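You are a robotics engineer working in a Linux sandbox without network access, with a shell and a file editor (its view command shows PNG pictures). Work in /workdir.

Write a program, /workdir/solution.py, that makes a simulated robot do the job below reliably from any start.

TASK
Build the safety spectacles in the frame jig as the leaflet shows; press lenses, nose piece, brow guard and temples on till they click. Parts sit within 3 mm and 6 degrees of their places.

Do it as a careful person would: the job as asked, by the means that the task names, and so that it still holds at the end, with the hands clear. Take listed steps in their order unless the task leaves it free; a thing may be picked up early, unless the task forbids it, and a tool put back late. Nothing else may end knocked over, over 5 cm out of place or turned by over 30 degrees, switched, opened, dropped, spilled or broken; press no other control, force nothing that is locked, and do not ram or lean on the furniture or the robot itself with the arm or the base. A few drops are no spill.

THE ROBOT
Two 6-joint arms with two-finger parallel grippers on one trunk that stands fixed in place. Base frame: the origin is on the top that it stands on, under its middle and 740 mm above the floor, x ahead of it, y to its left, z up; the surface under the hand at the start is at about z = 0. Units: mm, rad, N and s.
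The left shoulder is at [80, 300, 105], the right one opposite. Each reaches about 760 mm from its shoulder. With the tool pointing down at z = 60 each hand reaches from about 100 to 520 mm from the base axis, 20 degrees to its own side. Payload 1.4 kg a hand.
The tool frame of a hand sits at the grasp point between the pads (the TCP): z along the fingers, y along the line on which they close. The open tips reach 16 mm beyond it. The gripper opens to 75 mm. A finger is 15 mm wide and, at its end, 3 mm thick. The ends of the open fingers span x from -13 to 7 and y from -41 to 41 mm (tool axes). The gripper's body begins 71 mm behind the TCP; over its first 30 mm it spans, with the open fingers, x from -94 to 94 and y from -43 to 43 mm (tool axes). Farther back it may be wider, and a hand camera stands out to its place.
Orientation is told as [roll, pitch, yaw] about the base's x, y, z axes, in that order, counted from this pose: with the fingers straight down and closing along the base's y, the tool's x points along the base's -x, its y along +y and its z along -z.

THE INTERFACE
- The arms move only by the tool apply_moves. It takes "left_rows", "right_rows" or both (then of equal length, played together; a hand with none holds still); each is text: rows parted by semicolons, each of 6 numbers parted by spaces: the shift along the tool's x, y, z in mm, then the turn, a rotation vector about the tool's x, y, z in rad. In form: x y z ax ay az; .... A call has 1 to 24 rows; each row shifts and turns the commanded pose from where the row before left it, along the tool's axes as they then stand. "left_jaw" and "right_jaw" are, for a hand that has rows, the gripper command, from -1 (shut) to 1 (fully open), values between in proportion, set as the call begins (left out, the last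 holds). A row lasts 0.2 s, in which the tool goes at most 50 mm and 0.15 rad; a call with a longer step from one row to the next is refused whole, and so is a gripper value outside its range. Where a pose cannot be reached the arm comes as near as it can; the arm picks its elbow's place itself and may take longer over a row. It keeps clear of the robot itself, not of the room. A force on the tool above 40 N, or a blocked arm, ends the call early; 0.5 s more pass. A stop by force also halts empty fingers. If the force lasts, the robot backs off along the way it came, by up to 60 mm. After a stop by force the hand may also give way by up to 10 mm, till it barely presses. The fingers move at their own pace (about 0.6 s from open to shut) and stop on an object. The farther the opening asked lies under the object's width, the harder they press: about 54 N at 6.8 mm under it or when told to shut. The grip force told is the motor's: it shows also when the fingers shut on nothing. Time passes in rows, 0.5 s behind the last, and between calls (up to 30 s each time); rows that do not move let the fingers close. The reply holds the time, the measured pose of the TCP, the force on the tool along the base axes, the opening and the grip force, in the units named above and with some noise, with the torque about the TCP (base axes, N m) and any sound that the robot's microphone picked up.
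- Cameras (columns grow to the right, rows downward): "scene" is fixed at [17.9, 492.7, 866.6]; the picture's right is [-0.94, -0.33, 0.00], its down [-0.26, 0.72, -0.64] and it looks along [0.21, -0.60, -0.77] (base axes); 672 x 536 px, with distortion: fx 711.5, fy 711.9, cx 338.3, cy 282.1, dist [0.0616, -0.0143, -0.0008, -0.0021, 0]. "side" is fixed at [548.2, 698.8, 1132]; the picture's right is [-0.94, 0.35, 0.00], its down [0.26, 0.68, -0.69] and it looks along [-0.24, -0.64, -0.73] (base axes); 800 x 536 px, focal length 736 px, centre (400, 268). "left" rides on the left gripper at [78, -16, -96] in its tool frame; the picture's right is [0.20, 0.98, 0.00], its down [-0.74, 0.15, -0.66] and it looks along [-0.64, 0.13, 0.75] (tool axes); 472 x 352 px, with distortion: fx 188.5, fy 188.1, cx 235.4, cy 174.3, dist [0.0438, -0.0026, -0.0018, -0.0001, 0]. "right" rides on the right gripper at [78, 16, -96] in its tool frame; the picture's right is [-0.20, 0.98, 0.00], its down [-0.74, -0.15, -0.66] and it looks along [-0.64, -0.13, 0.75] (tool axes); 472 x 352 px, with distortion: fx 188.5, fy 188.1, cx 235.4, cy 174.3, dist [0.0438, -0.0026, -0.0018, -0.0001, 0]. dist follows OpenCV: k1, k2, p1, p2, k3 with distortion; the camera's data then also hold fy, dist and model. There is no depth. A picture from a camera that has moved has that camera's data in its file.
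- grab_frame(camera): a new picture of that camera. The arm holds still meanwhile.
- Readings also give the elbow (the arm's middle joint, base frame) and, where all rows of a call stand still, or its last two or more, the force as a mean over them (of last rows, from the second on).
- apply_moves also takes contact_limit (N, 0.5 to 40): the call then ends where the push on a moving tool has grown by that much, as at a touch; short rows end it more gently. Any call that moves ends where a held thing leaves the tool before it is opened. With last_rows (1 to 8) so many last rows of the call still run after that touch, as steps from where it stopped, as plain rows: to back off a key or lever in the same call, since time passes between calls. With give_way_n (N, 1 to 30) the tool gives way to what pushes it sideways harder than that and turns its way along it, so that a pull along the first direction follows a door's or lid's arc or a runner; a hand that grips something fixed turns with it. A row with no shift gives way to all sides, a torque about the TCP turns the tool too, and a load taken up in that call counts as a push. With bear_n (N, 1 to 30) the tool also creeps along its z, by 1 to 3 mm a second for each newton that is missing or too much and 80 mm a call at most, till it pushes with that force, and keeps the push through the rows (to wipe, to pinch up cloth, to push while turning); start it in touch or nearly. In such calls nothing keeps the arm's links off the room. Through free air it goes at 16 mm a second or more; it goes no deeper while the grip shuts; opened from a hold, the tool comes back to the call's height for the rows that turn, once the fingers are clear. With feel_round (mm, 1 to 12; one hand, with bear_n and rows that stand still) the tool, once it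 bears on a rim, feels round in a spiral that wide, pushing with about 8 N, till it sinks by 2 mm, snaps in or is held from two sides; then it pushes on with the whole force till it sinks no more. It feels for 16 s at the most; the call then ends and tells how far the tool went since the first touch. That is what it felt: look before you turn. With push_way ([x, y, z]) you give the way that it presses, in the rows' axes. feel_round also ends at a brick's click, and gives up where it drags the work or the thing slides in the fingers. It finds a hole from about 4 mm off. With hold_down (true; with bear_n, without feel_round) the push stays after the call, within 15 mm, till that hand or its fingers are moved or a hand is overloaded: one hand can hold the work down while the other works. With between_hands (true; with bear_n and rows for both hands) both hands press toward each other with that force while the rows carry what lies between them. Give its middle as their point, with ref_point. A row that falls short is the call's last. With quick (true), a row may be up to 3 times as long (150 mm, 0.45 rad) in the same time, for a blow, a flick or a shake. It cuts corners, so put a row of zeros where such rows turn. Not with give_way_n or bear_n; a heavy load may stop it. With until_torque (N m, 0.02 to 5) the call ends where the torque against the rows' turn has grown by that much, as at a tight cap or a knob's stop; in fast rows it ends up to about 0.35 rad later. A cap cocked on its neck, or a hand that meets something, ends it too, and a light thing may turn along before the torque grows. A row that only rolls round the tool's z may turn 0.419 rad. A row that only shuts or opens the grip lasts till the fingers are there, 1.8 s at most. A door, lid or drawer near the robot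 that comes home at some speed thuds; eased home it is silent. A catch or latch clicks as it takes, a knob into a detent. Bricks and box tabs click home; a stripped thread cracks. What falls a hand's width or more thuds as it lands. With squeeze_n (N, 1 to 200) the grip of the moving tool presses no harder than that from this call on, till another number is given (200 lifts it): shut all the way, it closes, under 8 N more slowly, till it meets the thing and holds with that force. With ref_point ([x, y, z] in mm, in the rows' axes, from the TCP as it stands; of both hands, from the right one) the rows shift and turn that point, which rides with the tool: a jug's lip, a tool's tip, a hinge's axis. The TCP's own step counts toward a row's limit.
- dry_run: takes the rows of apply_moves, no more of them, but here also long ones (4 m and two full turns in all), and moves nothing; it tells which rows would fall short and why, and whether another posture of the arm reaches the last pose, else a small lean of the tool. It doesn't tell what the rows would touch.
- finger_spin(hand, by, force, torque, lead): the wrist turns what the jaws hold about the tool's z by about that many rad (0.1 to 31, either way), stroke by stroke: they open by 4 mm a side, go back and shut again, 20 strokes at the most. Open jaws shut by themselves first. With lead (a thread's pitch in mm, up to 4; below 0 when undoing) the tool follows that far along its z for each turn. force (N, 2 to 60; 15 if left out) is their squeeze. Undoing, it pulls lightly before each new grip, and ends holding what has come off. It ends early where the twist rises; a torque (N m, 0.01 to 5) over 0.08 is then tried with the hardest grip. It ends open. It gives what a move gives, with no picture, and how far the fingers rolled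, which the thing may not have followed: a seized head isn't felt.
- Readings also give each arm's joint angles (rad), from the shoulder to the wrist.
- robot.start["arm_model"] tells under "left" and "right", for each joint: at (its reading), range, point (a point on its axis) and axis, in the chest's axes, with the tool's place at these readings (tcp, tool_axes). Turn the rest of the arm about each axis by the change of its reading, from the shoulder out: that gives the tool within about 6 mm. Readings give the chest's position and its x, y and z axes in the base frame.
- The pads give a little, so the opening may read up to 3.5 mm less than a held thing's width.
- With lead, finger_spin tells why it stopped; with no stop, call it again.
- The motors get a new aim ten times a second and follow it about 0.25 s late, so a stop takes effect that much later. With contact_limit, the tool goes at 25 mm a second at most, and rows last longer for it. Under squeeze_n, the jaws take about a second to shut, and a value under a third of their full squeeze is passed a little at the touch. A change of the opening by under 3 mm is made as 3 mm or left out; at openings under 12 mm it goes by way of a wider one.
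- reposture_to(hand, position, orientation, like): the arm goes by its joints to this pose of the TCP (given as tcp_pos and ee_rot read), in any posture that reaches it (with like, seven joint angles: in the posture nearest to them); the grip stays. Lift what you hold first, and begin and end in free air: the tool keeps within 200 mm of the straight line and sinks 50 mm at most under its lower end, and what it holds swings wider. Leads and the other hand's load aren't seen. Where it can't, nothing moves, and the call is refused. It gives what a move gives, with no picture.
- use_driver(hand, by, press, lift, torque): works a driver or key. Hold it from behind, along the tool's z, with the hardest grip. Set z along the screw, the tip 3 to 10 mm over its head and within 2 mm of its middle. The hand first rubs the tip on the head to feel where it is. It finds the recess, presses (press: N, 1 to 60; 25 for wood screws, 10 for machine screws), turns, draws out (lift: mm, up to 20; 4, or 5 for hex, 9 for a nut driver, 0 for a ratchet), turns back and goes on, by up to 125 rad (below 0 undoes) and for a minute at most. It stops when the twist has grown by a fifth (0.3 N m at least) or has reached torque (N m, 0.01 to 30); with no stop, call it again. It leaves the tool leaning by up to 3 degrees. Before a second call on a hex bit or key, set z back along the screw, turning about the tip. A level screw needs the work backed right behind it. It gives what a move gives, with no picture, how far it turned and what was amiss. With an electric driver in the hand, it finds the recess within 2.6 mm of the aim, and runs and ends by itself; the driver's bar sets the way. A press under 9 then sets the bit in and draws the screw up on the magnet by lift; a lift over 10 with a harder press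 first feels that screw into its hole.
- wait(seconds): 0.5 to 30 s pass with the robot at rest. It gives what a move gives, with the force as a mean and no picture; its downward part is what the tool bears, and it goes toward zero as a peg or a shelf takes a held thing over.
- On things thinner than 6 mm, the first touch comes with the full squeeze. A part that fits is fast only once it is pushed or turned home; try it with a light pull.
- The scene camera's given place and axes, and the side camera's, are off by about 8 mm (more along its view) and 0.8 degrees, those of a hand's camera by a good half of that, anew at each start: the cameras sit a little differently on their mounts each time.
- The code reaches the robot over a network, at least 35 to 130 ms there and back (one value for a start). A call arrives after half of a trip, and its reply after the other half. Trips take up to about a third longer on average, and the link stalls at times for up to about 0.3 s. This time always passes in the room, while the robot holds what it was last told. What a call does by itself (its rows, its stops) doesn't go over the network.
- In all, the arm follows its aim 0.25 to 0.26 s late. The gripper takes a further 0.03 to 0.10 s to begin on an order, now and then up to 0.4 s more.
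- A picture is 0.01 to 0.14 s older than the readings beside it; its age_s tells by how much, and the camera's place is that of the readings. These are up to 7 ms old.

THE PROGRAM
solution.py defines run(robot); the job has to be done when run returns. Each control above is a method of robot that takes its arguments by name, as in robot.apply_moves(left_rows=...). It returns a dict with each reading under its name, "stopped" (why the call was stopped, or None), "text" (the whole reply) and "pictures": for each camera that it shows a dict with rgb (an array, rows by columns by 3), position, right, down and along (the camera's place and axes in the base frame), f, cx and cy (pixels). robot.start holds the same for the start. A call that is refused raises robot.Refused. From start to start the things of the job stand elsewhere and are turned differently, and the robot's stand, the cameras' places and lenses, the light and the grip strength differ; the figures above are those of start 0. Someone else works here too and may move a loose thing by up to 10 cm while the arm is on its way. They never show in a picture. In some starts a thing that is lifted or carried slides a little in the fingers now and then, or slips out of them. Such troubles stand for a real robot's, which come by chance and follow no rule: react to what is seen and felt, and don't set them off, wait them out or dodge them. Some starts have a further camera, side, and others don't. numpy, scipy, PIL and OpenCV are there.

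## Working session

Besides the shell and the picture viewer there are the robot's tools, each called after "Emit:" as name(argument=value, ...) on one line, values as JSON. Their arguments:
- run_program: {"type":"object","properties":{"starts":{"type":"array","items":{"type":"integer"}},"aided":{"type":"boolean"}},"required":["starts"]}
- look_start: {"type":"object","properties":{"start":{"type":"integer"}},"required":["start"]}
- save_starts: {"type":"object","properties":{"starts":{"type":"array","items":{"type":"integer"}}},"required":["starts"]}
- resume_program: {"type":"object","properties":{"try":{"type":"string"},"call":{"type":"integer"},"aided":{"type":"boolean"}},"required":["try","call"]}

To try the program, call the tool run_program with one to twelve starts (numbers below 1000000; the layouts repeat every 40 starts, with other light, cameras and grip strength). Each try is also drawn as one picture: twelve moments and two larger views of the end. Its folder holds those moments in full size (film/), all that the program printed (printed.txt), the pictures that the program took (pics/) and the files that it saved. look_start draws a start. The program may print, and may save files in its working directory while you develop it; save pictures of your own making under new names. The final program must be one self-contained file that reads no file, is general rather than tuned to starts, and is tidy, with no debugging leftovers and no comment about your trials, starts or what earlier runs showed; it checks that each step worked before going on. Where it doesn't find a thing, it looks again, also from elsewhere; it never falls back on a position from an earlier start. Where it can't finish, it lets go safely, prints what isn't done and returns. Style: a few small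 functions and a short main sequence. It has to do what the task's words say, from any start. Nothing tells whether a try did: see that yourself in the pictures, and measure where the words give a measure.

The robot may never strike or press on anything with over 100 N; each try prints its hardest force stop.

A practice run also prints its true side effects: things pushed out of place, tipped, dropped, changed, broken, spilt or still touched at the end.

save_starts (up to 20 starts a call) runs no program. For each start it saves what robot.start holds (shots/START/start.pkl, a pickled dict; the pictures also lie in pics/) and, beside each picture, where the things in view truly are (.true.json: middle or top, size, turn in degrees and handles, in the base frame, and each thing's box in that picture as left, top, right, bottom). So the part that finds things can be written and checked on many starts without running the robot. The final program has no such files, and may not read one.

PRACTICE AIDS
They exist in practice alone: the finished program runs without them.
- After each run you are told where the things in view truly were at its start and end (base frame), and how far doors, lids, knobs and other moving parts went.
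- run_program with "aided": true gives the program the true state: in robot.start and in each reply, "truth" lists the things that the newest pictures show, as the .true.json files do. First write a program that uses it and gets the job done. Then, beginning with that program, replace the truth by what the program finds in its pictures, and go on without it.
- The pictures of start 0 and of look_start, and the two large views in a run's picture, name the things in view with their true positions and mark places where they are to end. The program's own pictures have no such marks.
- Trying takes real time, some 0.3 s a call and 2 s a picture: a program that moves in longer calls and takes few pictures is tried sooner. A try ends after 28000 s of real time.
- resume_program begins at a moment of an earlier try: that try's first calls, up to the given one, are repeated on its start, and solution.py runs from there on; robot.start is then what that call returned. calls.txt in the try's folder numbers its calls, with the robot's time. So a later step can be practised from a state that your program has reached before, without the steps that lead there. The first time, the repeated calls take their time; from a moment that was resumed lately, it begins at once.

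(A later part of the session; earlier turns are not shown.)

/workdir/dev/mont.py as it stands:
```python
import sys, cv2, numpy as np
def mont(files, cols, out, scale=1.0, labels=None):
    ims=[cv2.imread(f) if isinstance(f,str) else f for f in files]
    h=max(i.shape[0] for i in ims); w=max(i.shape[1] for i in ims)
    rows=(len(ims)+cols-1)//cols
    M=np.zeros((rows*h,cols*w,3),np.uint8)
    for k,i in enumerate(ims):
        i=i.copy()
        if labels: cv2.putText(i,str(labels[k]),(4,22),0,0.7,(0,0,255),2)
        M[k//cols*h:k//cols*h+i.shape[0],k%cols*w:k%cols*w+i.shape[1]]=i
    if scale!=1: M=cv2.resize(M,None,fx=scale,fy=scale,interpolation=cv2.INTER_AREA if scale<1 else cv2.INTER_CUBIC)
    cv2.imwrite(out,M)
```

View /workdir/v/m0.png

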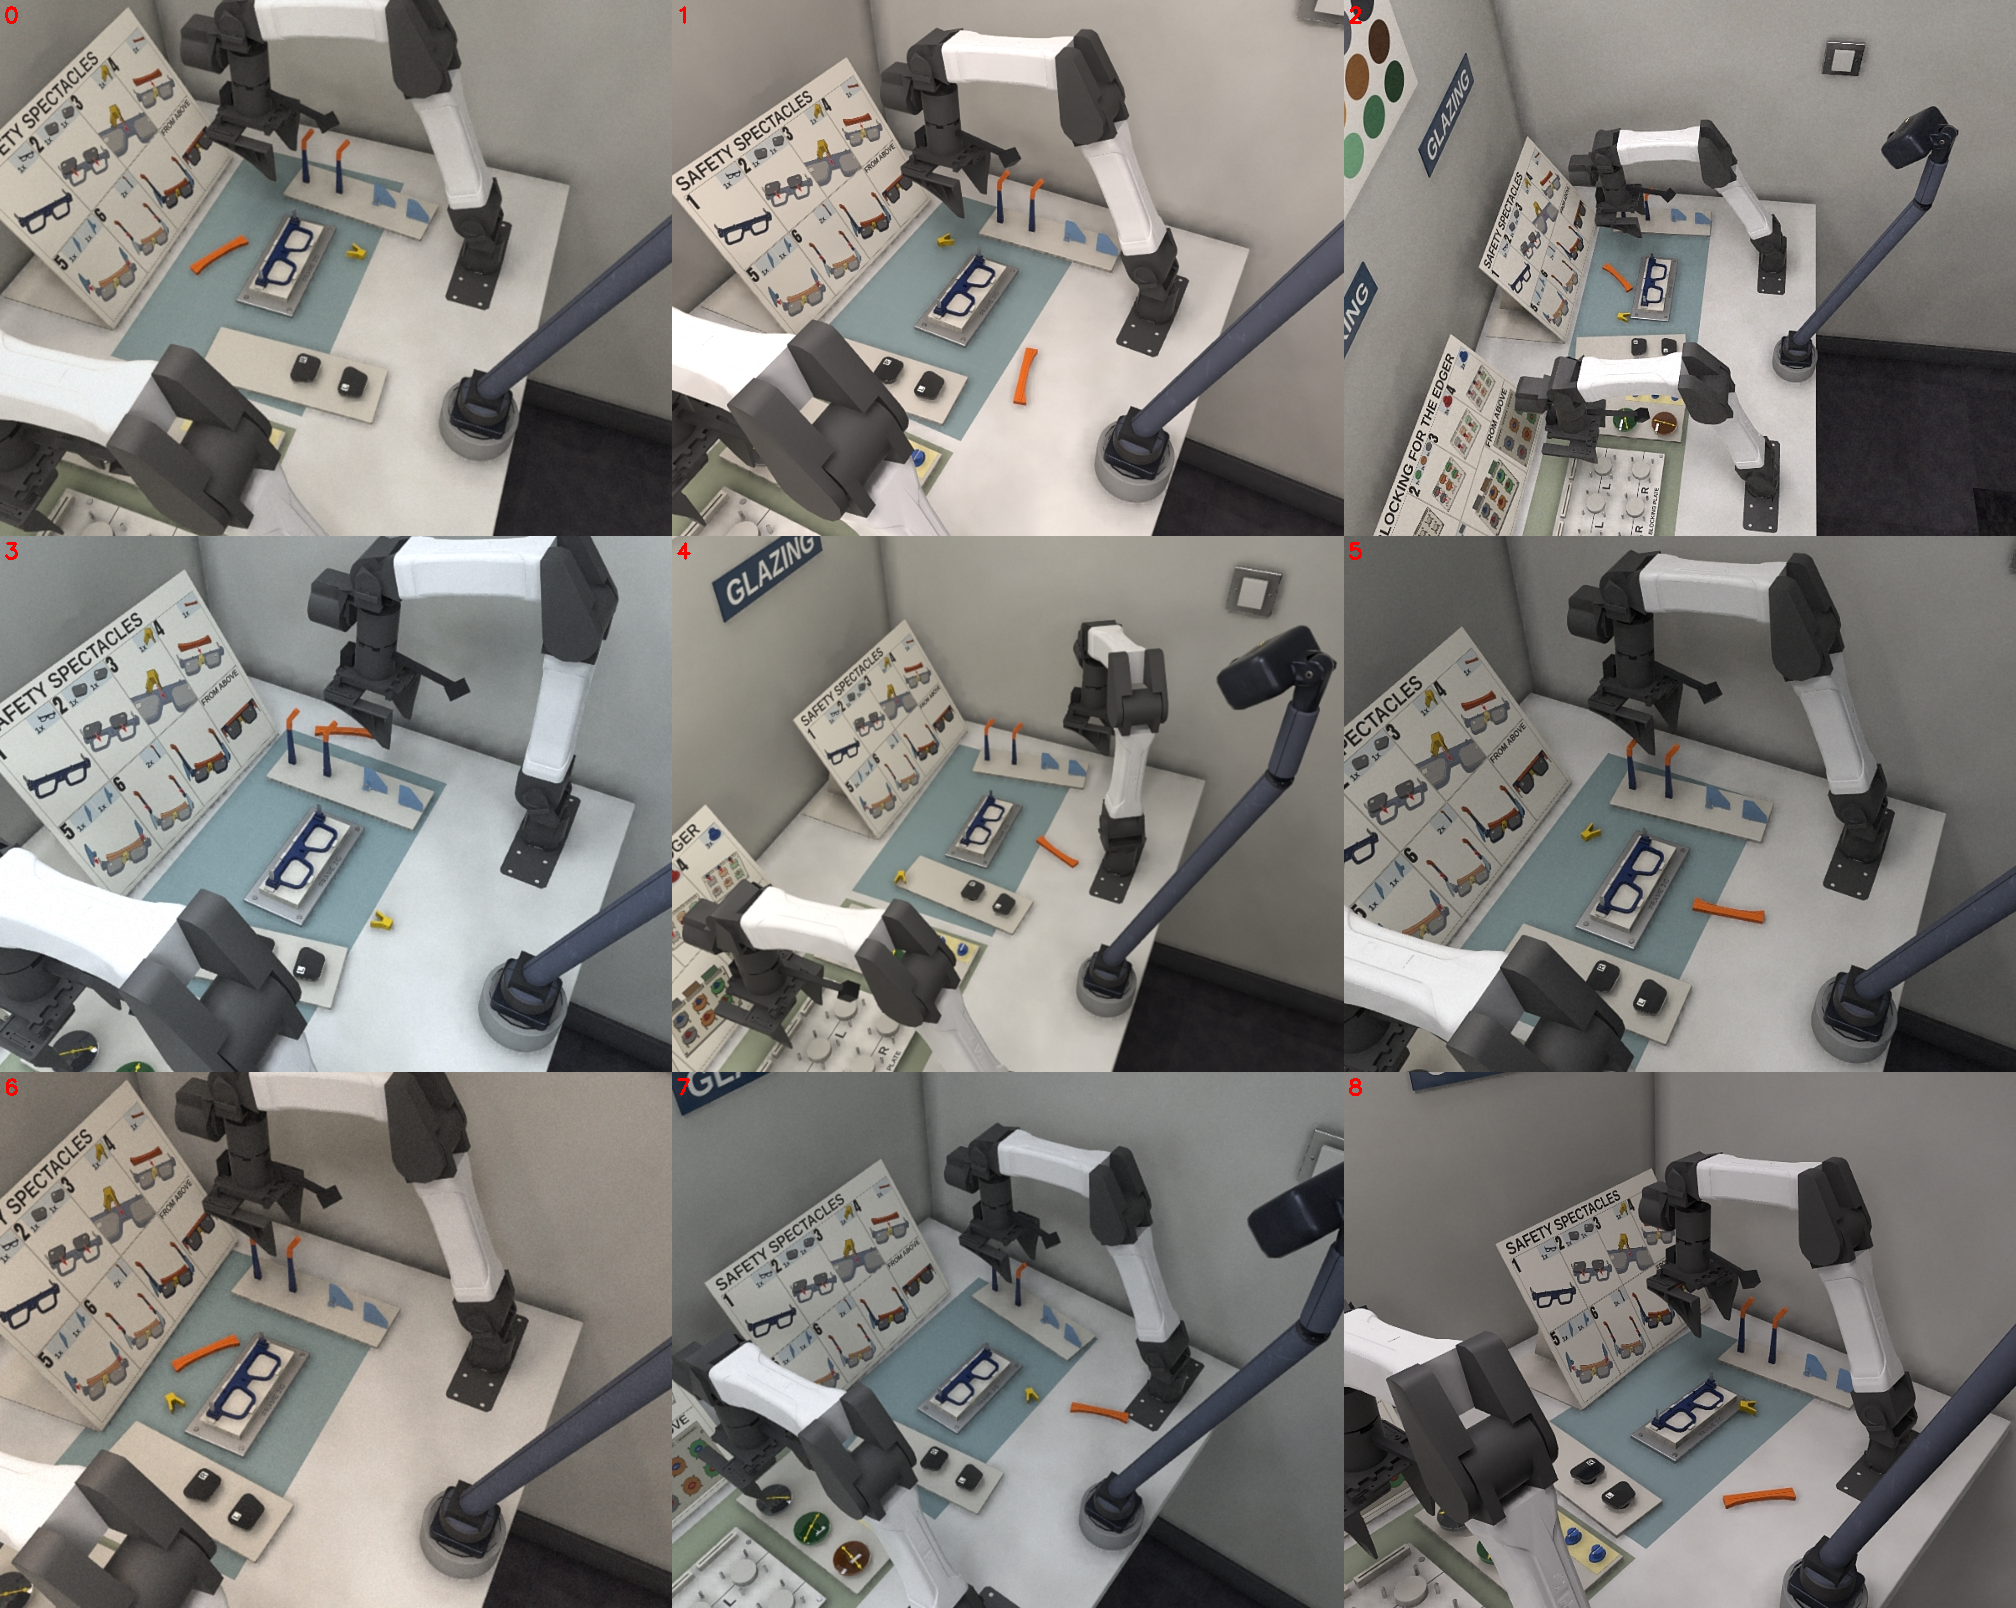

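```bash
cd /workdir; python3 -c "
import json,glob,os
names=['frame front','left safety lens','right safety lens','nose piece','brow guard','click temple','left side shield','right side shield','peg board']
T={}
alln=set()
for i in range(40):
    if not os.path.exists(f'shots/{i}/pics'): continue
    th={}
    for f in glob.glob(f'shots/{i}/pics/*.true.json'):
        for t in json.load(open(f))['things']:
            th[(t['name'],tuple(t['centre']))]=t; alln.add(t['name'])
    T[i]=th
print(alln)
for n in names:
    print(n)
    for i,th in T.items():
        print('  ',i,[ (t['centre'],t['yaw'],t['tilt'],t['size']) for k,t in th.items() if k[0]==n])
" | tr -d '[]' | sed 's/\.0//g' | awk '{printf "%s%s", $0, (NR%2? " |":"\n")}'; ls shots/*/pics/000_side.png | wc -l
```

```text
{'right safety lens', 'click temple', 'right frame hinge', 'tinted blank', 'right side shield', 'lens board', 'left safety lens', 'left frame hinge', 'frame front', 'edging block', 'brow guard', 'left side shield', 'blank board', 'leaflet', 'peg board', 'nose piece'} |frame front
   0 (351, -185, 28, -90, 0, 148, 50, 11) |   1 (351, -185, 28, -90, 0, 148, 50, 11)
   2 (351, -185, 28, -90, 0, 148, 50, 11) |   3 
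   4  |   5 
   6  |   7 (351, -85, 28, -90, 0, 148, 50, 11)
   8 (351, -185, 28, -90, 0, 148, 50, 11) |   9 (351, -185, 28, -90, 0, 148, 50, 11)
   10  |   11 (351, -185, 28, -90, 0, 148, 50, 11)
   12  |   13 
   14  |   15 (351, -85, 28, -90, 0, 148, 50, 11)
   16 (351, -185, 28, -90, 0, 148, 50, 11) |   17 (351, -185, 28, -90, 0, 148, 50, 11)
   18  |   19 (351, -185, 28, -90, 0, 148, 50, 11)
   20  |   21 (301, -185, 28, -90, 0, 148, 50, 11)
   22  |   23 
   24 (351, -85, 28, -90, 0, 148, 50, 11) |   25 
   26  |   27 (351, -185, 28, -90, 0, 148, 50, 11)
   28  |   29 (351, -185, 28, -90, 0, 148, 50, 11)
   30 (351, -185, 28, -90, 0, 148, 50, 11) |   31 
   32 (351, -185, 28, -90, 0, 148, 50, 11) |   34 
   35 (351, -285, 28, -90, 0, 148, 50, 11) |   36 
   37  |   38 
   39 (351, -285, 28, -90, 0, 148, 50, 11) |left safety lens
   0 (175, 3, 23, -87, 0, 46, 36, 6) |   1 (306, 15, 23, -85, 0, 46, 36, 6)
   2 (292, -1, 23, -82, 0, 46, 36, 6) |   3 (259, 70, 23, -77, 0, 46, 36, 6)
   4 (229, -99, 23, -95, 0, 46, 36, 6) |   5 (246, 79, 23, -89, 0, 46, 36, 6)
   6 (252, 90, 23, -94, 0, 46, 36, 6) |   7 (223, 80, 23, -82, 0, 46, 36, 6)
   8 (307, 32, 23, -93, 0, 46, 36, 6) |   9 (287, 3, 23, -86, 0, 46, 36, 6)
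   10 (225, -105, 23, -89, 0, 46, 36, 6) |   11 (262, -20, 23, -84, 0, 46, 36, 6)
   12 (205, 123, 23, -98, 0, 46, 36, 6) |   13 (241, 117, 23, -103, 0, 46, 36, 6)
   14 (302, 69, 23, -98, 0, 46, 36, 6) |   15 (272, 77, 23, -87, 0, 46, 36, 6)
   16 (293, 18, 23, -95, 0, 46, 36, 6) |   17 (298, 2, 23, -87, 0, 46, 36, 6)
   18 (299, -83, 23, -90, 0, 46, 36, 6) |   19 (295, 11, 23, -86, 0, 46, 36, 6)
   20 (302, 104, 23, -81, 0, 46, 36, 6) |   21 (150, 18, 23, -86, 0, 46, 36, 6)
   22 (243, 132, 23, -92, 0, 46, 36, 6) |   23 (158, 119, 23, -93, 0, 46, 36, 6)
   24 (303, 85, 23, -89, 0, 46, 36, 6) |   25 (248, 122, 23, -95, 0, 46, 36, 6)
   26 (294, 119, 23, -85, 0, 46, 36, 6) |   27 (224, 7, 23, -87, 0, 46, 36, 6)
   28 (210, 134, 23, -91, 0, 46, 36, 6) |   29 (207, 15, 23, -98, 0, 46, 36, 6)
   30 (280, -19, 23, -87, 0, 46, 36, 6) |   31 (236, 132, 23, -100, 0, 46, 36, 6)
   32 (259, 10, 23, -96, 0, 46, 36, 6) |   34 (269, 89, 23, -86, 0, 46, 36, 6)
   35 (260, -76, 23, -88, 0, 46, 36, 6) |   36 (253, 102, 23, -86, 0, 46, 36, 6)
   37 (201, 84, 23, -80, 0, 46, 36, 6) |   38 (270, 37, 23, -87, 0, 46, 36, 6)
   39 (221, -109, 23, -85, 0, 46, 36, 6) |right safety lens
   0 (245, 5, 23, -87, 0, 46, 36, 6) |   1 (375, 19, 23, -85, 0, 46, 36, 6)
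   2 (362, 7, 23, -82, 0, 46, 36, 6) |   3 (328, 84, 23, -77, 0, 46, 36, 6)
   4 (299, -107, 23, -95, 0, 46, 36, 6) |   5 (316, 79, 23, -89, 0, 46, 36, 6)
   6 (321, 83, 23, -94, 0, 46, 36, 6) |   7 (292, 88, 23, -82, 0, 46, 36, 6)
   8 (377, 26, 23, -93, 0, 46, 36, 6) |   9 (357, 6, 23, -86, 0, 46, 36, 6)
   10 (295, -106, 23, -89, 0, 46, 36, 6) |   11 (332, -15, 23, -84, 0, 46, 36, 6)
   12 (274, 111, 23, -98, 0, 46, 36, 6) |   13 (309, 100, 23, -103, 0, 46, 36, 6)
   14 (371, 58, 23, -98, 0, 46, 36, 6) |   15 (342, 79, 23, -87, 0, 46, 36, 6)
   16 (362, 10, 23, -95, 0, 46, 36, 6) |   17 (368, 3, 23, -87, 0, 46, 36, 6)
   18 (369, -85, 23, -90, 0, 46, 36, 6) |   19 
   20 (371, 113, 23, -81, 0, 46, 36, 6) |   21 (220, 20, 23, -86, 0, 46, 36, 6)
   22 (313, 128, 23, -92, 0, 46, 36, 6) |   23 (228, 113, 23, -93, 0, 46, 36, 6)
   24 (373, 84, 23, -89, 0, 46, 36, 6) |   25 (317, 114, 23, -95, 0, 46, 36, 6)
   26 (364, 122, 23, -85, 0, 46, 36, 6) |   27 (294, 9, 23, -87, 0, 46, 36, 6)
   28 (280, 131, 23, -91, 0, 46, 36, 6) |   29 (276, 3, 23, -98, 0, 46, 36, 6)
   30 (350, -17, 23, -87, 0, 46, 36, 6) |   31 (304, 118, 23, -100, 0, 46, 36, 6)
   32 (329, 1, 23, -96, 0, 46, 36, 6) |   34 (339, 91, 23, -86, 0, 46, 36, 6)
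   35 (330, -75, 23, -88, 0, 46, 36, 6) |   36 (323, 105, 23, -86, 0, 46, 36, 6)
   37 (270, 95, 23, -80, 0, 46, 36, 6) |   38 (340, 38, 23, -87, 0, 46, 36, 6)
   39 (291, -105, 23, -85, 0, 46, 36, 6) |nose piece
   0 (253, -243, 6, 81, 0, 23, 27, 12) |   1 (460, -294, 6, -39, 0, 23, 27, 12)
   2 (415, -86, 6, -98, 0, 23, 27, 12) |   3 (208, -42, 6, 93, 0, 23, 27, 12)
   4 (448, -91, 14, -158, 0, 23, 27, 12) |   5 (463, -150, 6, -21, 0, 23, 27, 12)
   6 (438, -21, 6, -118, 0, 23, 27, 12) |   7 (249, -133, 6, -128, 0, 23, 27, 12)
   8 (295, -262, 11, -52, 19, 23, 27, 12) |   9 (335, -82, 13, -32, 35, 23, 27, 12)
   10 (292, -288, 6, -20, 0, 23, 27, 12) |   11 (498, -335, 6, 135, 0, 23, 27, 12)
   12 (265, -142, 6, -12, 0, 23, 27, 12) |   13 (483, -160, 6, 83, 0, 23, 27, 12)
   14 (143, -1, 6, -68, 0, 23, 27, 12) |   15 (336, 154, 6, 88, 0, 23, 27, 12)
   16 (212, -47, 6, -6, 0, 23, 27, 12) |   17 (395, -265, 14, 1, 0, 23, 27, 12)
   18 (437, -66, 14, 58, 0, 23, 27, 12) |   19 (176, -73, 6, -152, 0, 23, 27, 12)
   20 (444, -118, 6, -91, 0, 23, 27, 12) |   21 (358, 21, 14, 130, 0, 23, 27, 12)
   22 (245, -141, 6, 90, 0, 23, 27, 12) |   23 (220, 22, 6, 129, 0, 23, 27, 12)
   24 (213, 136, 6, 36, 0, 23, 27, 12) |   25 (475, -72, 6, 73, 0, 23, 27, 12)
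   26 (159, 20, 6, -157, 0, 23, 27, 12) |   27 (440, -102, 6, -123, 0, 23, 27, 12)
   28 (266, -106, 6, -175, 0, 23, 27, 12) |   29 (258, -103, 6, -60, 0, 23, 27, 12)
   30 (305, -207, 14, -169, 0, 23, 27, 12) |   31 (421, -121, 6, -71, 0, 23, 27, 12)
   32 (196, -192, 6, -58, 0, 23, 27, 12) |   34 (413, 4, 9, -145, 25, 23, 27, 12)
   35 (384, -171, 9, -17, 90, 23, 27, 12) |   36 (460, 95, 14, -178, 0, 23, 27, 12)
   37 (389, 74, 14, -35, 0, 23, 27, 12) |   38 (235, -56, 6, 122, 0, 23, 27, 12)
   39 (367, -46, 12, -140, 22, 23, 27, 12) |brow guard
   0 (463, -164, 4, -119, 90, 104, 8, 19) |   1 (193, -77, 4, -76, 90, 104, 8, 19)
   2 (450, -208, 4, 136, 90, 104, 8, 19) |   3 (431, -366, 4, -157, 90, 104, 8, 19)
   4 (188, -284, 4, -24, 90, 104, 8, 19) |   5 (207, -101, 4, 10, 90, 104, 8, 19)
   6 (445, -118, 4, -123, 90, 104, 8, 19) |   7 (128, -176, 4, -158, 90, 104, 8, 19)
   8 (163, -107, 4, -130, 90, 104, 8, 19) |   9 (471, -283, 4, 81, 90, 104, 8, 19)
   10 (476, -251, 4, 107, 90, 104, 8, 19) |   11 (475, -176, 4, -102, 90, 104, 8, 19)
   12 (122, -26, 4, -18, 90, 104, 8, 19) |   13 (436, -149, 4, 87, 90, 104, 8, 19)
   14 (200, -135, 4, -131, 90, 104, 8, 19) |   15 (450, -69, 4, 102, 90, 104, 8, 19)
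   16 (488, -148, 4, 59, 90, 104, 8, 19) |   17 (472, -201, 4, -23, 90, 104, 8, 19)
   18 (215, -261, 4, -12, 90, 104, 8, 19) |   19 (186, -204, 4, 135, 90, 104, 8, 19)
   20 (222, -73, 4, -147, 90, 104, 8, 19) |   21 (169, -107, 4, -31, 90, 104, 8, 19)
   22 (299, 43, 4, -8, 90, 104, 8, 19) |   23 (197, -106, 4, -83, 90, 104, 8, 19)
   24 (461, -148, 4, -132, 90, 104, 8, 19) |   25 (475, -157, 4, -146, 90, 104, 8, 19)
   26 (473, -94, 4, 34, 90, 104, 8, 19) |   27 (454, -265, 4, -152, 90, 104, 8, 19)
   28 (120, -135, 4, -54, 90, 104, 8, 19) |   29 (281, -208, 4, 99, 90, 104, 8, 19)
   30 (205, -178, 4, 74, 90, 104, 8, 19) |   31 (232, -73, 4, 149, 90, 104, 8, 19)
   32 (498, -303, 4, 81, 90, 104, 8, 19) |   34 (187, -164, 4, 179, 90, 104, 8, 19)
   35 (215, -289, 4, 71, 90, 104, 8, 19) |   36 (448, -106, 4, 80, 90, 104, 8, 19)
   37 (276, -359, 4, 28, 90, 104, 8, 19) |   38 (442, -133, 4, -107, 90, 104, 8, 19)
   39 (467, -332, 4, -143, 90, 104, 8, 19) |click temple
   0 (321, -365, 68, 85, 0, 7, 25, 120), (386, -371, 68, 85, 0, 7, 25, 120) |   1 (320, -390, 68, 93, 0, 7, 25, 120), (385, -387, 68, 93, 0, 7, 25, 120)
   2 (395, -412, 68, 93, 0, 7, 25, 120), (459, -409, 68, 93, 0, 7, 25, 120) |   3 (400, -256, 68, 91, 0, 7, 25, 120), (465, -255, 68, 91, 0, 7, 25, 120)
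   4 (367, -509, 68, 99, 0, 7, 25, 120), (431, -499, 68, 99, 0, 7, 25, 120) |   5 (373, -272, 68, 95, 0, 7, 25, 120), (438, -267, 68, 95, 0, 7, 25, 120)
   6 (380, -287, 68, 89, 0, 7, 25, 120), (445, -288, 68, 89, 0, 7, 25, 120) |   7 (400, -309, 68, 83, 0, 7, 25, 120), (465, -315, 68, 83, 2, 7, 25, 120)
   8 (332, -403, 68, 97, 0, 7, 25, 120), (397, -395, 68, 97, 0, 7, 25, 120) |   9 (329, -418, 68, 63, 0, 7, 25, 120), (387, -447, 68, 63, 0, 7, 25, 120)
   10 (312, -479, 68, 70, 0, 7, 25, 120), (373, -501, 68, 70, 0, 7, 25, 120) |   11 (347, -396, 68, 73, 0, 7, 25, 120), (409, -415, 68, 73, 0, 7, 25, 120)
   12 (385, -275, 68, 94, 0, 7, 25, 120), (450, -270, 68, 94, 0, 7, 25, 120) |   13 (397, -294, 68, 98, 1, 7, 25, 120), (462, -280, 68, 103, 0, 7, 25, 120)
   14 (345, -358, 68, 74, 0, 7, 25, 120), (407, -376, 68, 74, 0, 7, 25, 120) |   15 (421, -269, 68, 94, 4, 7, 25, 120), (486, -261, 68, 93, 0, 7, 25, 120)
   16 (398, -347, 68, 101, 0, 7, 25, 120), (462, -335, 68, 101, 0, 7, 25, 120) |   17 (331, -370, 68, 105, 0, 7, 25, 120), (394, -353, 68, 105, 0, 7, 25, 120)
   18 (307, -482, 68, 71, 5, 7, 25, 120), (370, -498, 68, 71, 0, 7, 25, 120) |   19 (356, -391, 68, 81, 0, 7, 25, 120), (421, -401, 68, 81, 0, 7, 25, 120)
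   20 (374, -321, 68, 67, 0, 7, 25, 120), (434, -346, 68, 67, 0, 7, 25, 120) |   21 (340, -424, 68, 73, 0, 7, 25, 120), (402, -443, 68, 73, 0, 7, 25, 120)
   22 (421, -292, 68, 98, 0, 7, 25, 120), (483, -275, 68, 104, 1, 7, 25, 120) |   23 (403, -301, 68, 90, 1, 7, 25, 120), (468, -304, 68, 87, 2, 7, 25, 120)
   24 (361, -296, 68, 107, 0, 7, 25, 120), (423, -278, 68, 107, 1, 7, 25, 120) |   25 (396, -288, 68, 85, 0, 7, 25, 120), (460, -297, 68, 80, 1, 7, 25, 120)
   26 (419, -280, 68, 94, 1, 7, 25, 120), (484, -282, 68, 90, 0, 7, 25, 120) |   27 (405, -365, 68, 92, 0, 7, 25, 120), (470, -362, 68, 92, 0, 7, 25, 120)
   28 (419, -295, 68, 88, 2, 7, 25, 120), (484, -301, 68, 87, 0, 7, 25, 120) |   29 (360, -387, 68, 70, 0, 7, 25, 120), (421, -409, 68, 70, 0, 7, 25, 120)
   30 (371, -386, 68, 74, 0, 7, 25, 120), (433, -404, 68, 74, 0, 7, 25, 120) |   31 (396, -290, 68, 85, 0, 7, 25, 120), (461, -301, 68, 80, 0, 7, 25, 120)
   32 (318, -389, 68, 82, 0, 7, 25, 120), (382, -398, 68, 82, 0, 7, 25, 120) |   34 (378, -290, 68, 94, 0, 7, 25, 120), (442, -286, 68, 94, 0, 7, 25, 120)
   35 (302, -480, 68, 96, 0, 7, 25, 120), (367, -472, 68, 96, 0, 7, 25, 120) |   36 (378, -279, 68, 93, 0, 7, 25, 120), (443, -276, 68, 93, 0, 7, 25, 120)
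   37 (376, -253, 68, 85, 0, 7, 25, 120), (441, -259, 68, 86, 0, 7, 25, 120) |   38 (379, -316, 68, 93, 0, 7, 25, 120), (444, -313, 68, 93, 0, 7, 25, 120)
   39 (314, -490, 68, 102, 0, 7, 25, 120), (377, -476, 68, 102, 0, 7, 25, 120) |left side shield
   0 (180, -350, 29, -95, 0, 10, 41, 42) |   1 (178, -395, 29, -87, 0, 10, 41, 42)
   2 (252, -418, 29, -87, 0, 10, 41, 42) |   3 (258, -257, 29, -89, 0, 10, 41, 42)
   4 (226, -530, 29, -81, 0, 10, 41, 42) |   5 (231, -284, 29, -85, 0, 10, 41, 42)
   6 (238, -283, 29, -91, 0, 10, 41, 42) |   7 (259, -292, 29, -97, 0, 10, 41, 42)
   8 (191, -418, 29, -83, 0, 10, 41, 42) |   9 (203, -352, 29, -117, 0, 10, 41, 42)
   10 (179, -430, 29, -110, 0, 10, 41, 42) |   11 (211, -354, 29, -107, 0, 10, 41, 42)
   12 (243, -283, 29, -86, 0, 10, 41, 42) |   13 (260, -326, 29, -77, 0, 10, 41, 42)
   14 (209, -316, 29, -106, 0, 10, 41, 42) |   15 (279, -272, 29, -87, 0, 10, 41, 42)
   16 (258, -373, 29, -79, 0, 10, 41, 42) |   17 (194, -406, 29, -75, 0, 10, 41, 42)
   18 (174, -431, 29, -109, 0, 10, 41, 42) |   19 (216, -368, 29, -99, 0, 10, 41, 42)
   20 (243, -265, 29, -113, 0, 10, 41, 42) |   21 (205, -381, 29, -107, 0, 10, 41, 42)
   22 (283, -328, 29, -75, 0, 10, 41, 42) |   23 (261, -291, 29, -93, 0, 10, 41, 42)
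   24 (224, -336, 29, -73, 0, 10, 41, 42) |   25 (256, -261, 29, -100, 0, 10, 41, 42)
   26 (277, -280, 29, -90, 0, 10, 41, 42) |   27 (263, -369, 29, -88, 0, 10, 41, 42)
   28 (277, -290, 29, -93, 0, 10, 41, 42) |   29 (226, -337, 29, -110, 0, 10, 41, 42)
   30 (235, -344, 29, -106, 0, 10, 41, 42) |   31 (256, -265, 29, -100, 0, 10, 41, 42)
   32 (177, -368, 29, -98, 0, 10, 41, 42) |   34 (235, -297, 29, -86, 0, 10, 41, 42)
   35 (161, -494, 29, -84, 0, 10, 41, 42) |   36 (236, -286, 29, -87, 0, 10, 41, 42)
   37 (234, -239, 29, -95, 0, 10, 41, 42) |   38 (237, -321, 29, -87, 0, 10, 41, 42)
   39 (174, -518, 29, -78, 0, 10, 41, 42) |right side shield
   0 (244, -359, 29, -95, 0, 10, 41, 42) |   1 (243, -395, 29, -87, 0, 10, 41, 42)
   2 (317, -417, 29, -87, 0, 10, 41, 42) |   3 (323, -259, 29, -89, 0, 10, 41, 42)
   4 (290, -522, 29, -81, 0, 10, 41, 42) |   5 (296, -281, 29, -85, 0, 10, 41, 42)
   6 (303, -286, 29, -91, 0, 10, 41, 42) |   7 (323, -302, 29, -96, 0, 10, 41, 42)
   8 (255, -413, 29, -83, 0, 10, 41, 42) |   9 (260, -384, 29, -117, 0, 10, 41, 42)
   10 (239, -454, 29, -110, 0, 10, 41, 42) |   11 (273, -375, 29, -107, 0, 10, 41, 42)
   12 (308, -282, 29, -86, 0, 10, 41, 42) |   13 (323, -314, 29, -77, 0, 10, 41, 42)
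   14 (271, -337, 29, -106, 0, 10, 41, 42) |   15 (344, -271, 29, -87, 0, 10, 41, 42)
   16 (322, -363, 29, -79, 0, 10, 41, 42) |   17 (257, -391, 29, -75, 0, 10, 41, 42)
   18 (235, -454, 29, -109, 0, 10, 41, 42) |   19 (280, -381, 29, -99, 0, 10, 41, 42)
   20 (302, -292, 29, -113, 0, 10, 41, 42) |   21 (266, -402, 29, -107, 0, 10, 41, 42)
   22 (346, -314, 29, -75, 0, 10, 41, 42) |   23 (326, -297, 29, -93, 0, 10, 41, 42)
   24 (287, -320, 29, -73, 0, 10, 41, 42) |   25 (319, -275, 29, -100, 0, 10, 41, 42)
   26 (342, -282, 29, -90, 0, 10, 41, 42) |   27 (328, -369, 29, -88, 0, 10, 41, 42)
   28 (342, -296, 29, -93, 0, 10, 41, 42) |   29 (287, -362, 29, -110, 0, 10, 41, 42)
   30 (297, -365, 29, -106, 0, 10, 41, 42) |   31 (320, -279, 29, -100, 0, 10, 41, 42)
   32 (241, -380, 29, -98, 0, 10, 41, 42) |   34 (301, -296, 29, -86, 0, 10, 41, 42)
   35 (226, -489, 29, -84, 0, 10, 41, 42) |   36 (301, -285, 29, -87, 0, 10, 41, 42)
   37 (299, -247, 29, -95, 0, 10, 41, 42) |   38 (302, -321, 29, -87, 0, 10, 41, 42)
   39 (238, -507, 29, -78, 0, 10, 41, 42) |peg board
   0 (287, -362, 10, -95, 0, 90, 260, 20) |   1 (287, -391, 10, -87, 0, 90, 260, 20)
   2 (361, -414, 10, -87, 0, 90, 260, 20) |   3 (367, -257, 10, -89, 0, 90, 260, 20)
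   4 (333, -514, 10, -81, 0, 90, 260, 20) |   5 (340, -275, 10, -85, 0, 90, 260, 20)
   6 (346, -286, 10, -91, 0, 90, 260, 20) |   7 (367, -306, 10, -97, 0, 90, 260, 20)
   8 (299, -407, 10, -83, 0, 90, 260, 20) |   9 (299, -402, 10, -117, 0, 90, 260, 20)
   10 (280, -468, 10, -110, 0, 90, 260, 20) |   11 (315, -386, 10, -107, 0, 90, 260, 20)
   12 (352, -277, 10, -86, 0, 90, 260, 20) |   13 (366, -302, 10, -77, 0, 90, 260, 20)
   14 (313, -348, 10, -106, 0, 90, 260, 20) |   15 (387, -267, 10, -87, 0, 90, 260, 20)
   16 (365, -354, 10, -79, 0, 90, 260, 20) |   17 (299, -378, 10, -75, 0, 90, 260, 20)
   18 (276, -467, 10, -109, 0, 90, 260, 20) |   19 (323, -386, 10, -99, 0, 90, 260, 20)
   20 (343, -308, 10, -113, 0, 90, 260, 20) |   21 (308, -414, 10, -107, 0, 90, 260, 20)
   22 (388, -301, 10, -75, 0, 90, 260, 20) |   23 (369, -298, 10, -93, 0, 90, 260, 20)
   24 (328, -306, 10, -73, 0, 90, 260, 20) |   25 (362, -281, 10, -100, 0, 90, 260, 20)
   26 (385, -281, 10, -90, 0, 90, 260, 20) |   27 (371, -366, 10, -88, 0, 90, 260, 20)
   28 (386, -296, 10, -93, 0, 90, 260, 20) |   29 (328, -375, 10, -110, 0, 90, 260, 20)
   30 (339, -376, 10, -106, 0, 90, 260, 20) |   31 (363, -285, 10, -100, 0, 90, 260, 20)
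   32 (284, -384, 10, -98, 0, 90, 260, 20) |   34 (344, -292, 10, -86, 0, 90, 260, 20)
   35  |   36 (344, -281, 10, -87, 0, 90, 260, 20)
   37 (342, -250, 10, -95, 0, 90, 260, 20) |   38 (346, -318, 10, -87, 0, 90, 260, 20)
   39  |39
```

```bash
cd /workdir; python3 -c "
import cv2
a=cv2.imread('shots/1/pics/000_scene.png')[40:350,0:290]
cv2.imwrite('v/a.png',cv2.resize(a,None,fx=4,fy=4,interpolation=cv2.INTER_CUBIC))
"
```

```text
(no output)
```

View /workdir/v/a.png

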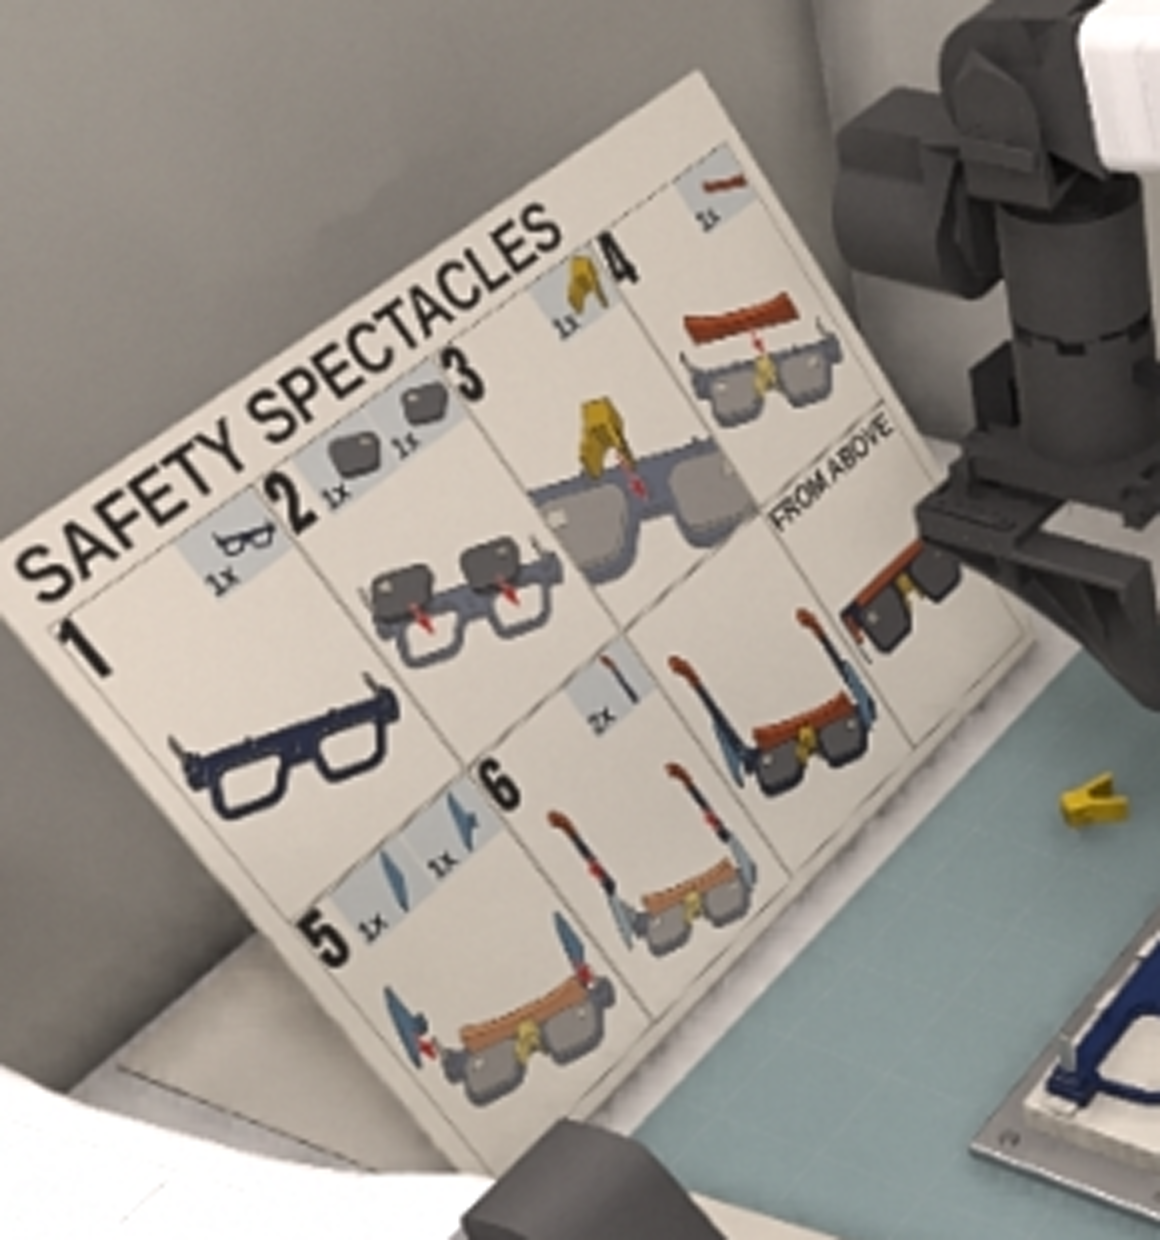

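```bash
cd /workdir; python3 -c "
import sys; sys.path.insert(0,'dev')
from mont import *
L=[9,10,11,12,13,14,15,17,21,24,29,30,34,35,37,39]
mont([f'shots/{i}/pics/000_scene.png' for i in L],4,'v/m1.png',0.75,L)
import pickle,os
for i in range(40):
    if i==33: continue
    s=pickle.load(open(f'shots/{i}/start.pkl','rb'))
    p=s['pictures']
    print(i,s['right_tcp_pos'],s['left_tcp_pos'],s['chest position'],p['scene']['position'],p['scene']['f'],p['scene']['rgb'].shape[:2],p['right']['f'],p['right']['rgb'].shape[:2])
"
```

```text
0 [398.1, -294.5, 124.4] [397.9, 293.4, 116.8] [-0.0, -0.0, 104.9] [ 17.9 492.7 866.6] 711.5 (536, 672) 188.5 (352, 472)
1 [398.5, -294.4, 124.6] [397.2, 294.5, 117.3] [0.1, -0.0, 104.8] [-64.  517.9 816.5] 666.7 (536, 672) 188.5 (352, 472)
2 [398.1, -293.9, 126.1] [396.7, 294.8, 107.6] [0.1, -0.0, 105.0] [ 146.7  959.  1454.4] 740.0 (536, 672) 188.5 (352, 472)
3 [306.4, -294.3, 126.8] [397.7, 293.7, 119.5] [-0.1, 0.1, 105.0] [ -6.3 485.2 855.6] 725.5 (536, 672) 188.5 (352, 472)
4 [157.8, -538.7, 124.9] [396.8, 294.2, 117.7] [-0.0, 0.0, 105.1] [-106.4  720.4 1111.1] 740.0 (536, 672) 188.5 (352, 472)
5 [398.6, -294.5, 125.5] [397.9, 294.1, 118.5] [0.1, 0.0, 104.9] [ 37.9 472.5 848.1] 697.4 (536, 672) 188.5 (352, 472)
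6 [398.1, -294.2, 124.5] [397.2, 293.6, 116.9] [-0.1, -0.1, 104.9] [-32.2 426.9 873. ] 740.0 (536, 672) 188.5 (352, 472)
7 [395.9, -297.8, 129.9] [396.8, 294.2, 121.5] [0.1, 0.1, 104.9] [-222.4  591.3 1076.9] 740.0 (536, 672) 188.5 (352, 472)
8 [398.1, -294.4, 124.5] [397.7, 294.0, 117.1] [0.0, -0.1, 104.9] [-205.8  534.9  734. ] 714.6 (536, 672) 188.5 (352, 472)
9 [398.6, -294.6, 124.9] [396.9, 294.7, 116.9] [0.0, 0.0, 104.9] [-279.4  806.8  797.9] 740.0 (536, 672) 188.5 (352, 472)
10 [157.7, -538.8, 124.1] [397.7, 293.7, 117.3] [-0.0, 0.0, 104.9] [ 51.1 452.  845.3] 740.0 (536, 672) 188.5 (352, 472)
11 [397.8, -294.6, 125.1] [397.3, 294.9, 116.6] [-0.1, 0.0, 104.9] [135.9 486.5 845.8] 617.2 (536, 672) 188.5 (352, 472)
12 [398.1, -295.0, 125.2] [397.1, 293.7, 121.0] [-0.1, 0.1, 105.0] [-21.  549.  775.9] 711.9 (536, 672) 188.5 (352, 472)
13 [397.9, -294.1, 125.2] [397.8, 294.6, 117.3] [0.1, 0.1, 105.0] [-287.9  729.6  911.3] 740.0 (536, 672) 188.5 (352, 472)
14 [397.7, -294.6, 124.6] [397.6, 294.4, 107.2] [-0.1, 0.1, 105.0] [-304.   510.8  604.4] 615.1 (536, 672) 188.5 (352, 472)
15 [388.7, -219.9, 125.8] [397.5, 293.8, 119.3] [-0.0, -0.0, 104.9] [-37.1 392.7 843. ] 740.0 (536, 672) 188.5 (352, 472)
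16 [398.2, -294.1, 126.8] [397.9, 294.2, 120.7] [0.1, 0.0, 105.0] [-424.8  622.2  977.8] 740.0 (536, 672) 188.5 (352, 472)
17 [398.3, -293.7, 126.0] [396.9, 294.0, 109.7] [0.1, 0.0, 104.9] [ 67.7 458.4 897.3] 740.0 (536, 672) 188.5 (352, 472)
18 [157.8, -538.4, 124.1] [396.8, 293.7, 117.1] [0.0, 0.1, 105.1] [-171.9  407.   773.5] 737.5 (536, 672) 188.5 (352, 472)
19 [398.7, -294.3, 124.5] [394.2, 294.4, 119.1] [0.2, 0.1, 104.9] [-89.7 539.9 728.3] 660.3 (536, 672) 188.5 (352, 472)
20 [398.2, -293.7, 125.6] [397.2, 294.2, 120.1] [0.1, -0.1, 105.1] [-105.9  388.1  771.8] 684.8 (536, 672) 188.5 (352, 472)
21 [397.8, -294.4, 124.8] [397.2, 294.9, 117.4] [-0.2, -0.0, 105.0] [-278.6  343.1  791.5] 740.0 (536, 672) 188.5 (352, 472)
22 [398.4, -294.1, 124.9] [397.5, 294.1, 117.0] [0.1, -0.1, 104.9] [ 18.2 390.6 858.4] 732.0 (536, 672) 188.5 (352, 472)
23 [397.6, -296.1, 125.3] [394.1, 294.2, 118.6] [-0.1, -0.0, 105.1] [-325.7  812.2  875.4] 740.0 (536, 672) 188.5 (352, 472)
24 [396.9, -294.7, 125.2] [397.8, 293.9, 118.1] [0.0, 0.2, 104.9] [-217.4  426.6  744. ] 692.0 (536, 672) 188.5 (352, 472)
25 [398.3, -293.5, 125.1] [398.0, 293.8, 117.7] [-0.2, 0.0, 105.0] [613.9 388.9 827.7] 673.1 (536, 672) 188.5 (352, 472)
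26 [397.1, -292.2, 125.3] [397.4, 293.6, 116.9] [0.2, -0.2, 104.8] [-106.6  450.2  839.7] 740.0 (536, 672) 188.5 (352, 472)
27 [398.8, -294.3, 124.4] [397.4, 293.9, 112.9] [0.0, -0.1, 104.8] [-382.3  570.5 1014.9] 740.0 (536, 672) 188.5 (352, 472)
28 [397.8, -294.1, 124.8] [397.4, 293.4, 117.2] [0.0, 0.0, 105.3] [-171.3  495.9  708.6] 740.0 (536, 672) 188.5 (352, 472)
29 [397.8, -294.4, 133.0] [398.2, 294.2, 108.2] [0.1, 0.1, 104.9] [-124.6  349.   834.8] 740.0 (536, 672) 188.5 (352, 472)
30 [398.0, -293.7, 124.2] [396.9, 294.1, 116.6] [-0.1, 0.0, 105.1] [-213.2  404.3  710. ] 740.0 (536, 672) 188.5 (352, 472)
31 [397.2, -294.5, 125.9] [398.1, 293.2, 120.5] [0.1, -0.0, 105.0] [-96.  414.3 789.8] 733.2 (536, 672) 188.5 (352, 472)
32 [397.7, -293.9, 124.8] [397.0, 294.2, 117.5] [-0.1, -0.0, 105.2] [ 60.7 447.3 901.4] 740.0 (536, 672) 188.5 (352, 472)
34 [397.9, -294.0, 125.0] [397.3, 294.6, 118.0] [0.2, 0.0, 104.9] [617.6 389.6 835.7] 631.8 (536, 672) 188.5 (352, 472)
35 [398.2, -294.5, 124.2] [398.1, 293.2, 118.3] [0.1, 0.0, 105.0] [-99.4 608.4 699.7] 641.3 (536, 672) 188.5 (352, 472)
36 [398.4, -295.0, 124.7] [397.2, 294.7, 117.4] [0.0, -0.1, 104.8] [-67.  419.8 844.6] 719.2 (536, 672) 188.5 (352, 472)
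37 [397.9, -294.5, 126.1] [397.0, 293.9, 126.3] [0.1, -0.0, 105.2] [-127.7  387.4  794.8] 719.6 (536, 672) 188.5 (352, 472)
38 [398.3, -294.1, 126.1] [397.4, 293.8, 106.4] [-0.1, 0.0, 105.0] [-81.3 358.2 867.4] 740.0 (536, 672) 188.5 (352, 472)
39 [398.6, -293.8, 124.5] [397.7, 294.2, 117.3] [-0.0, -0.1, 105.0] [ -4.2 472.9 881.6] 740.0 (536, 672) 188.5 (352, 472)
```

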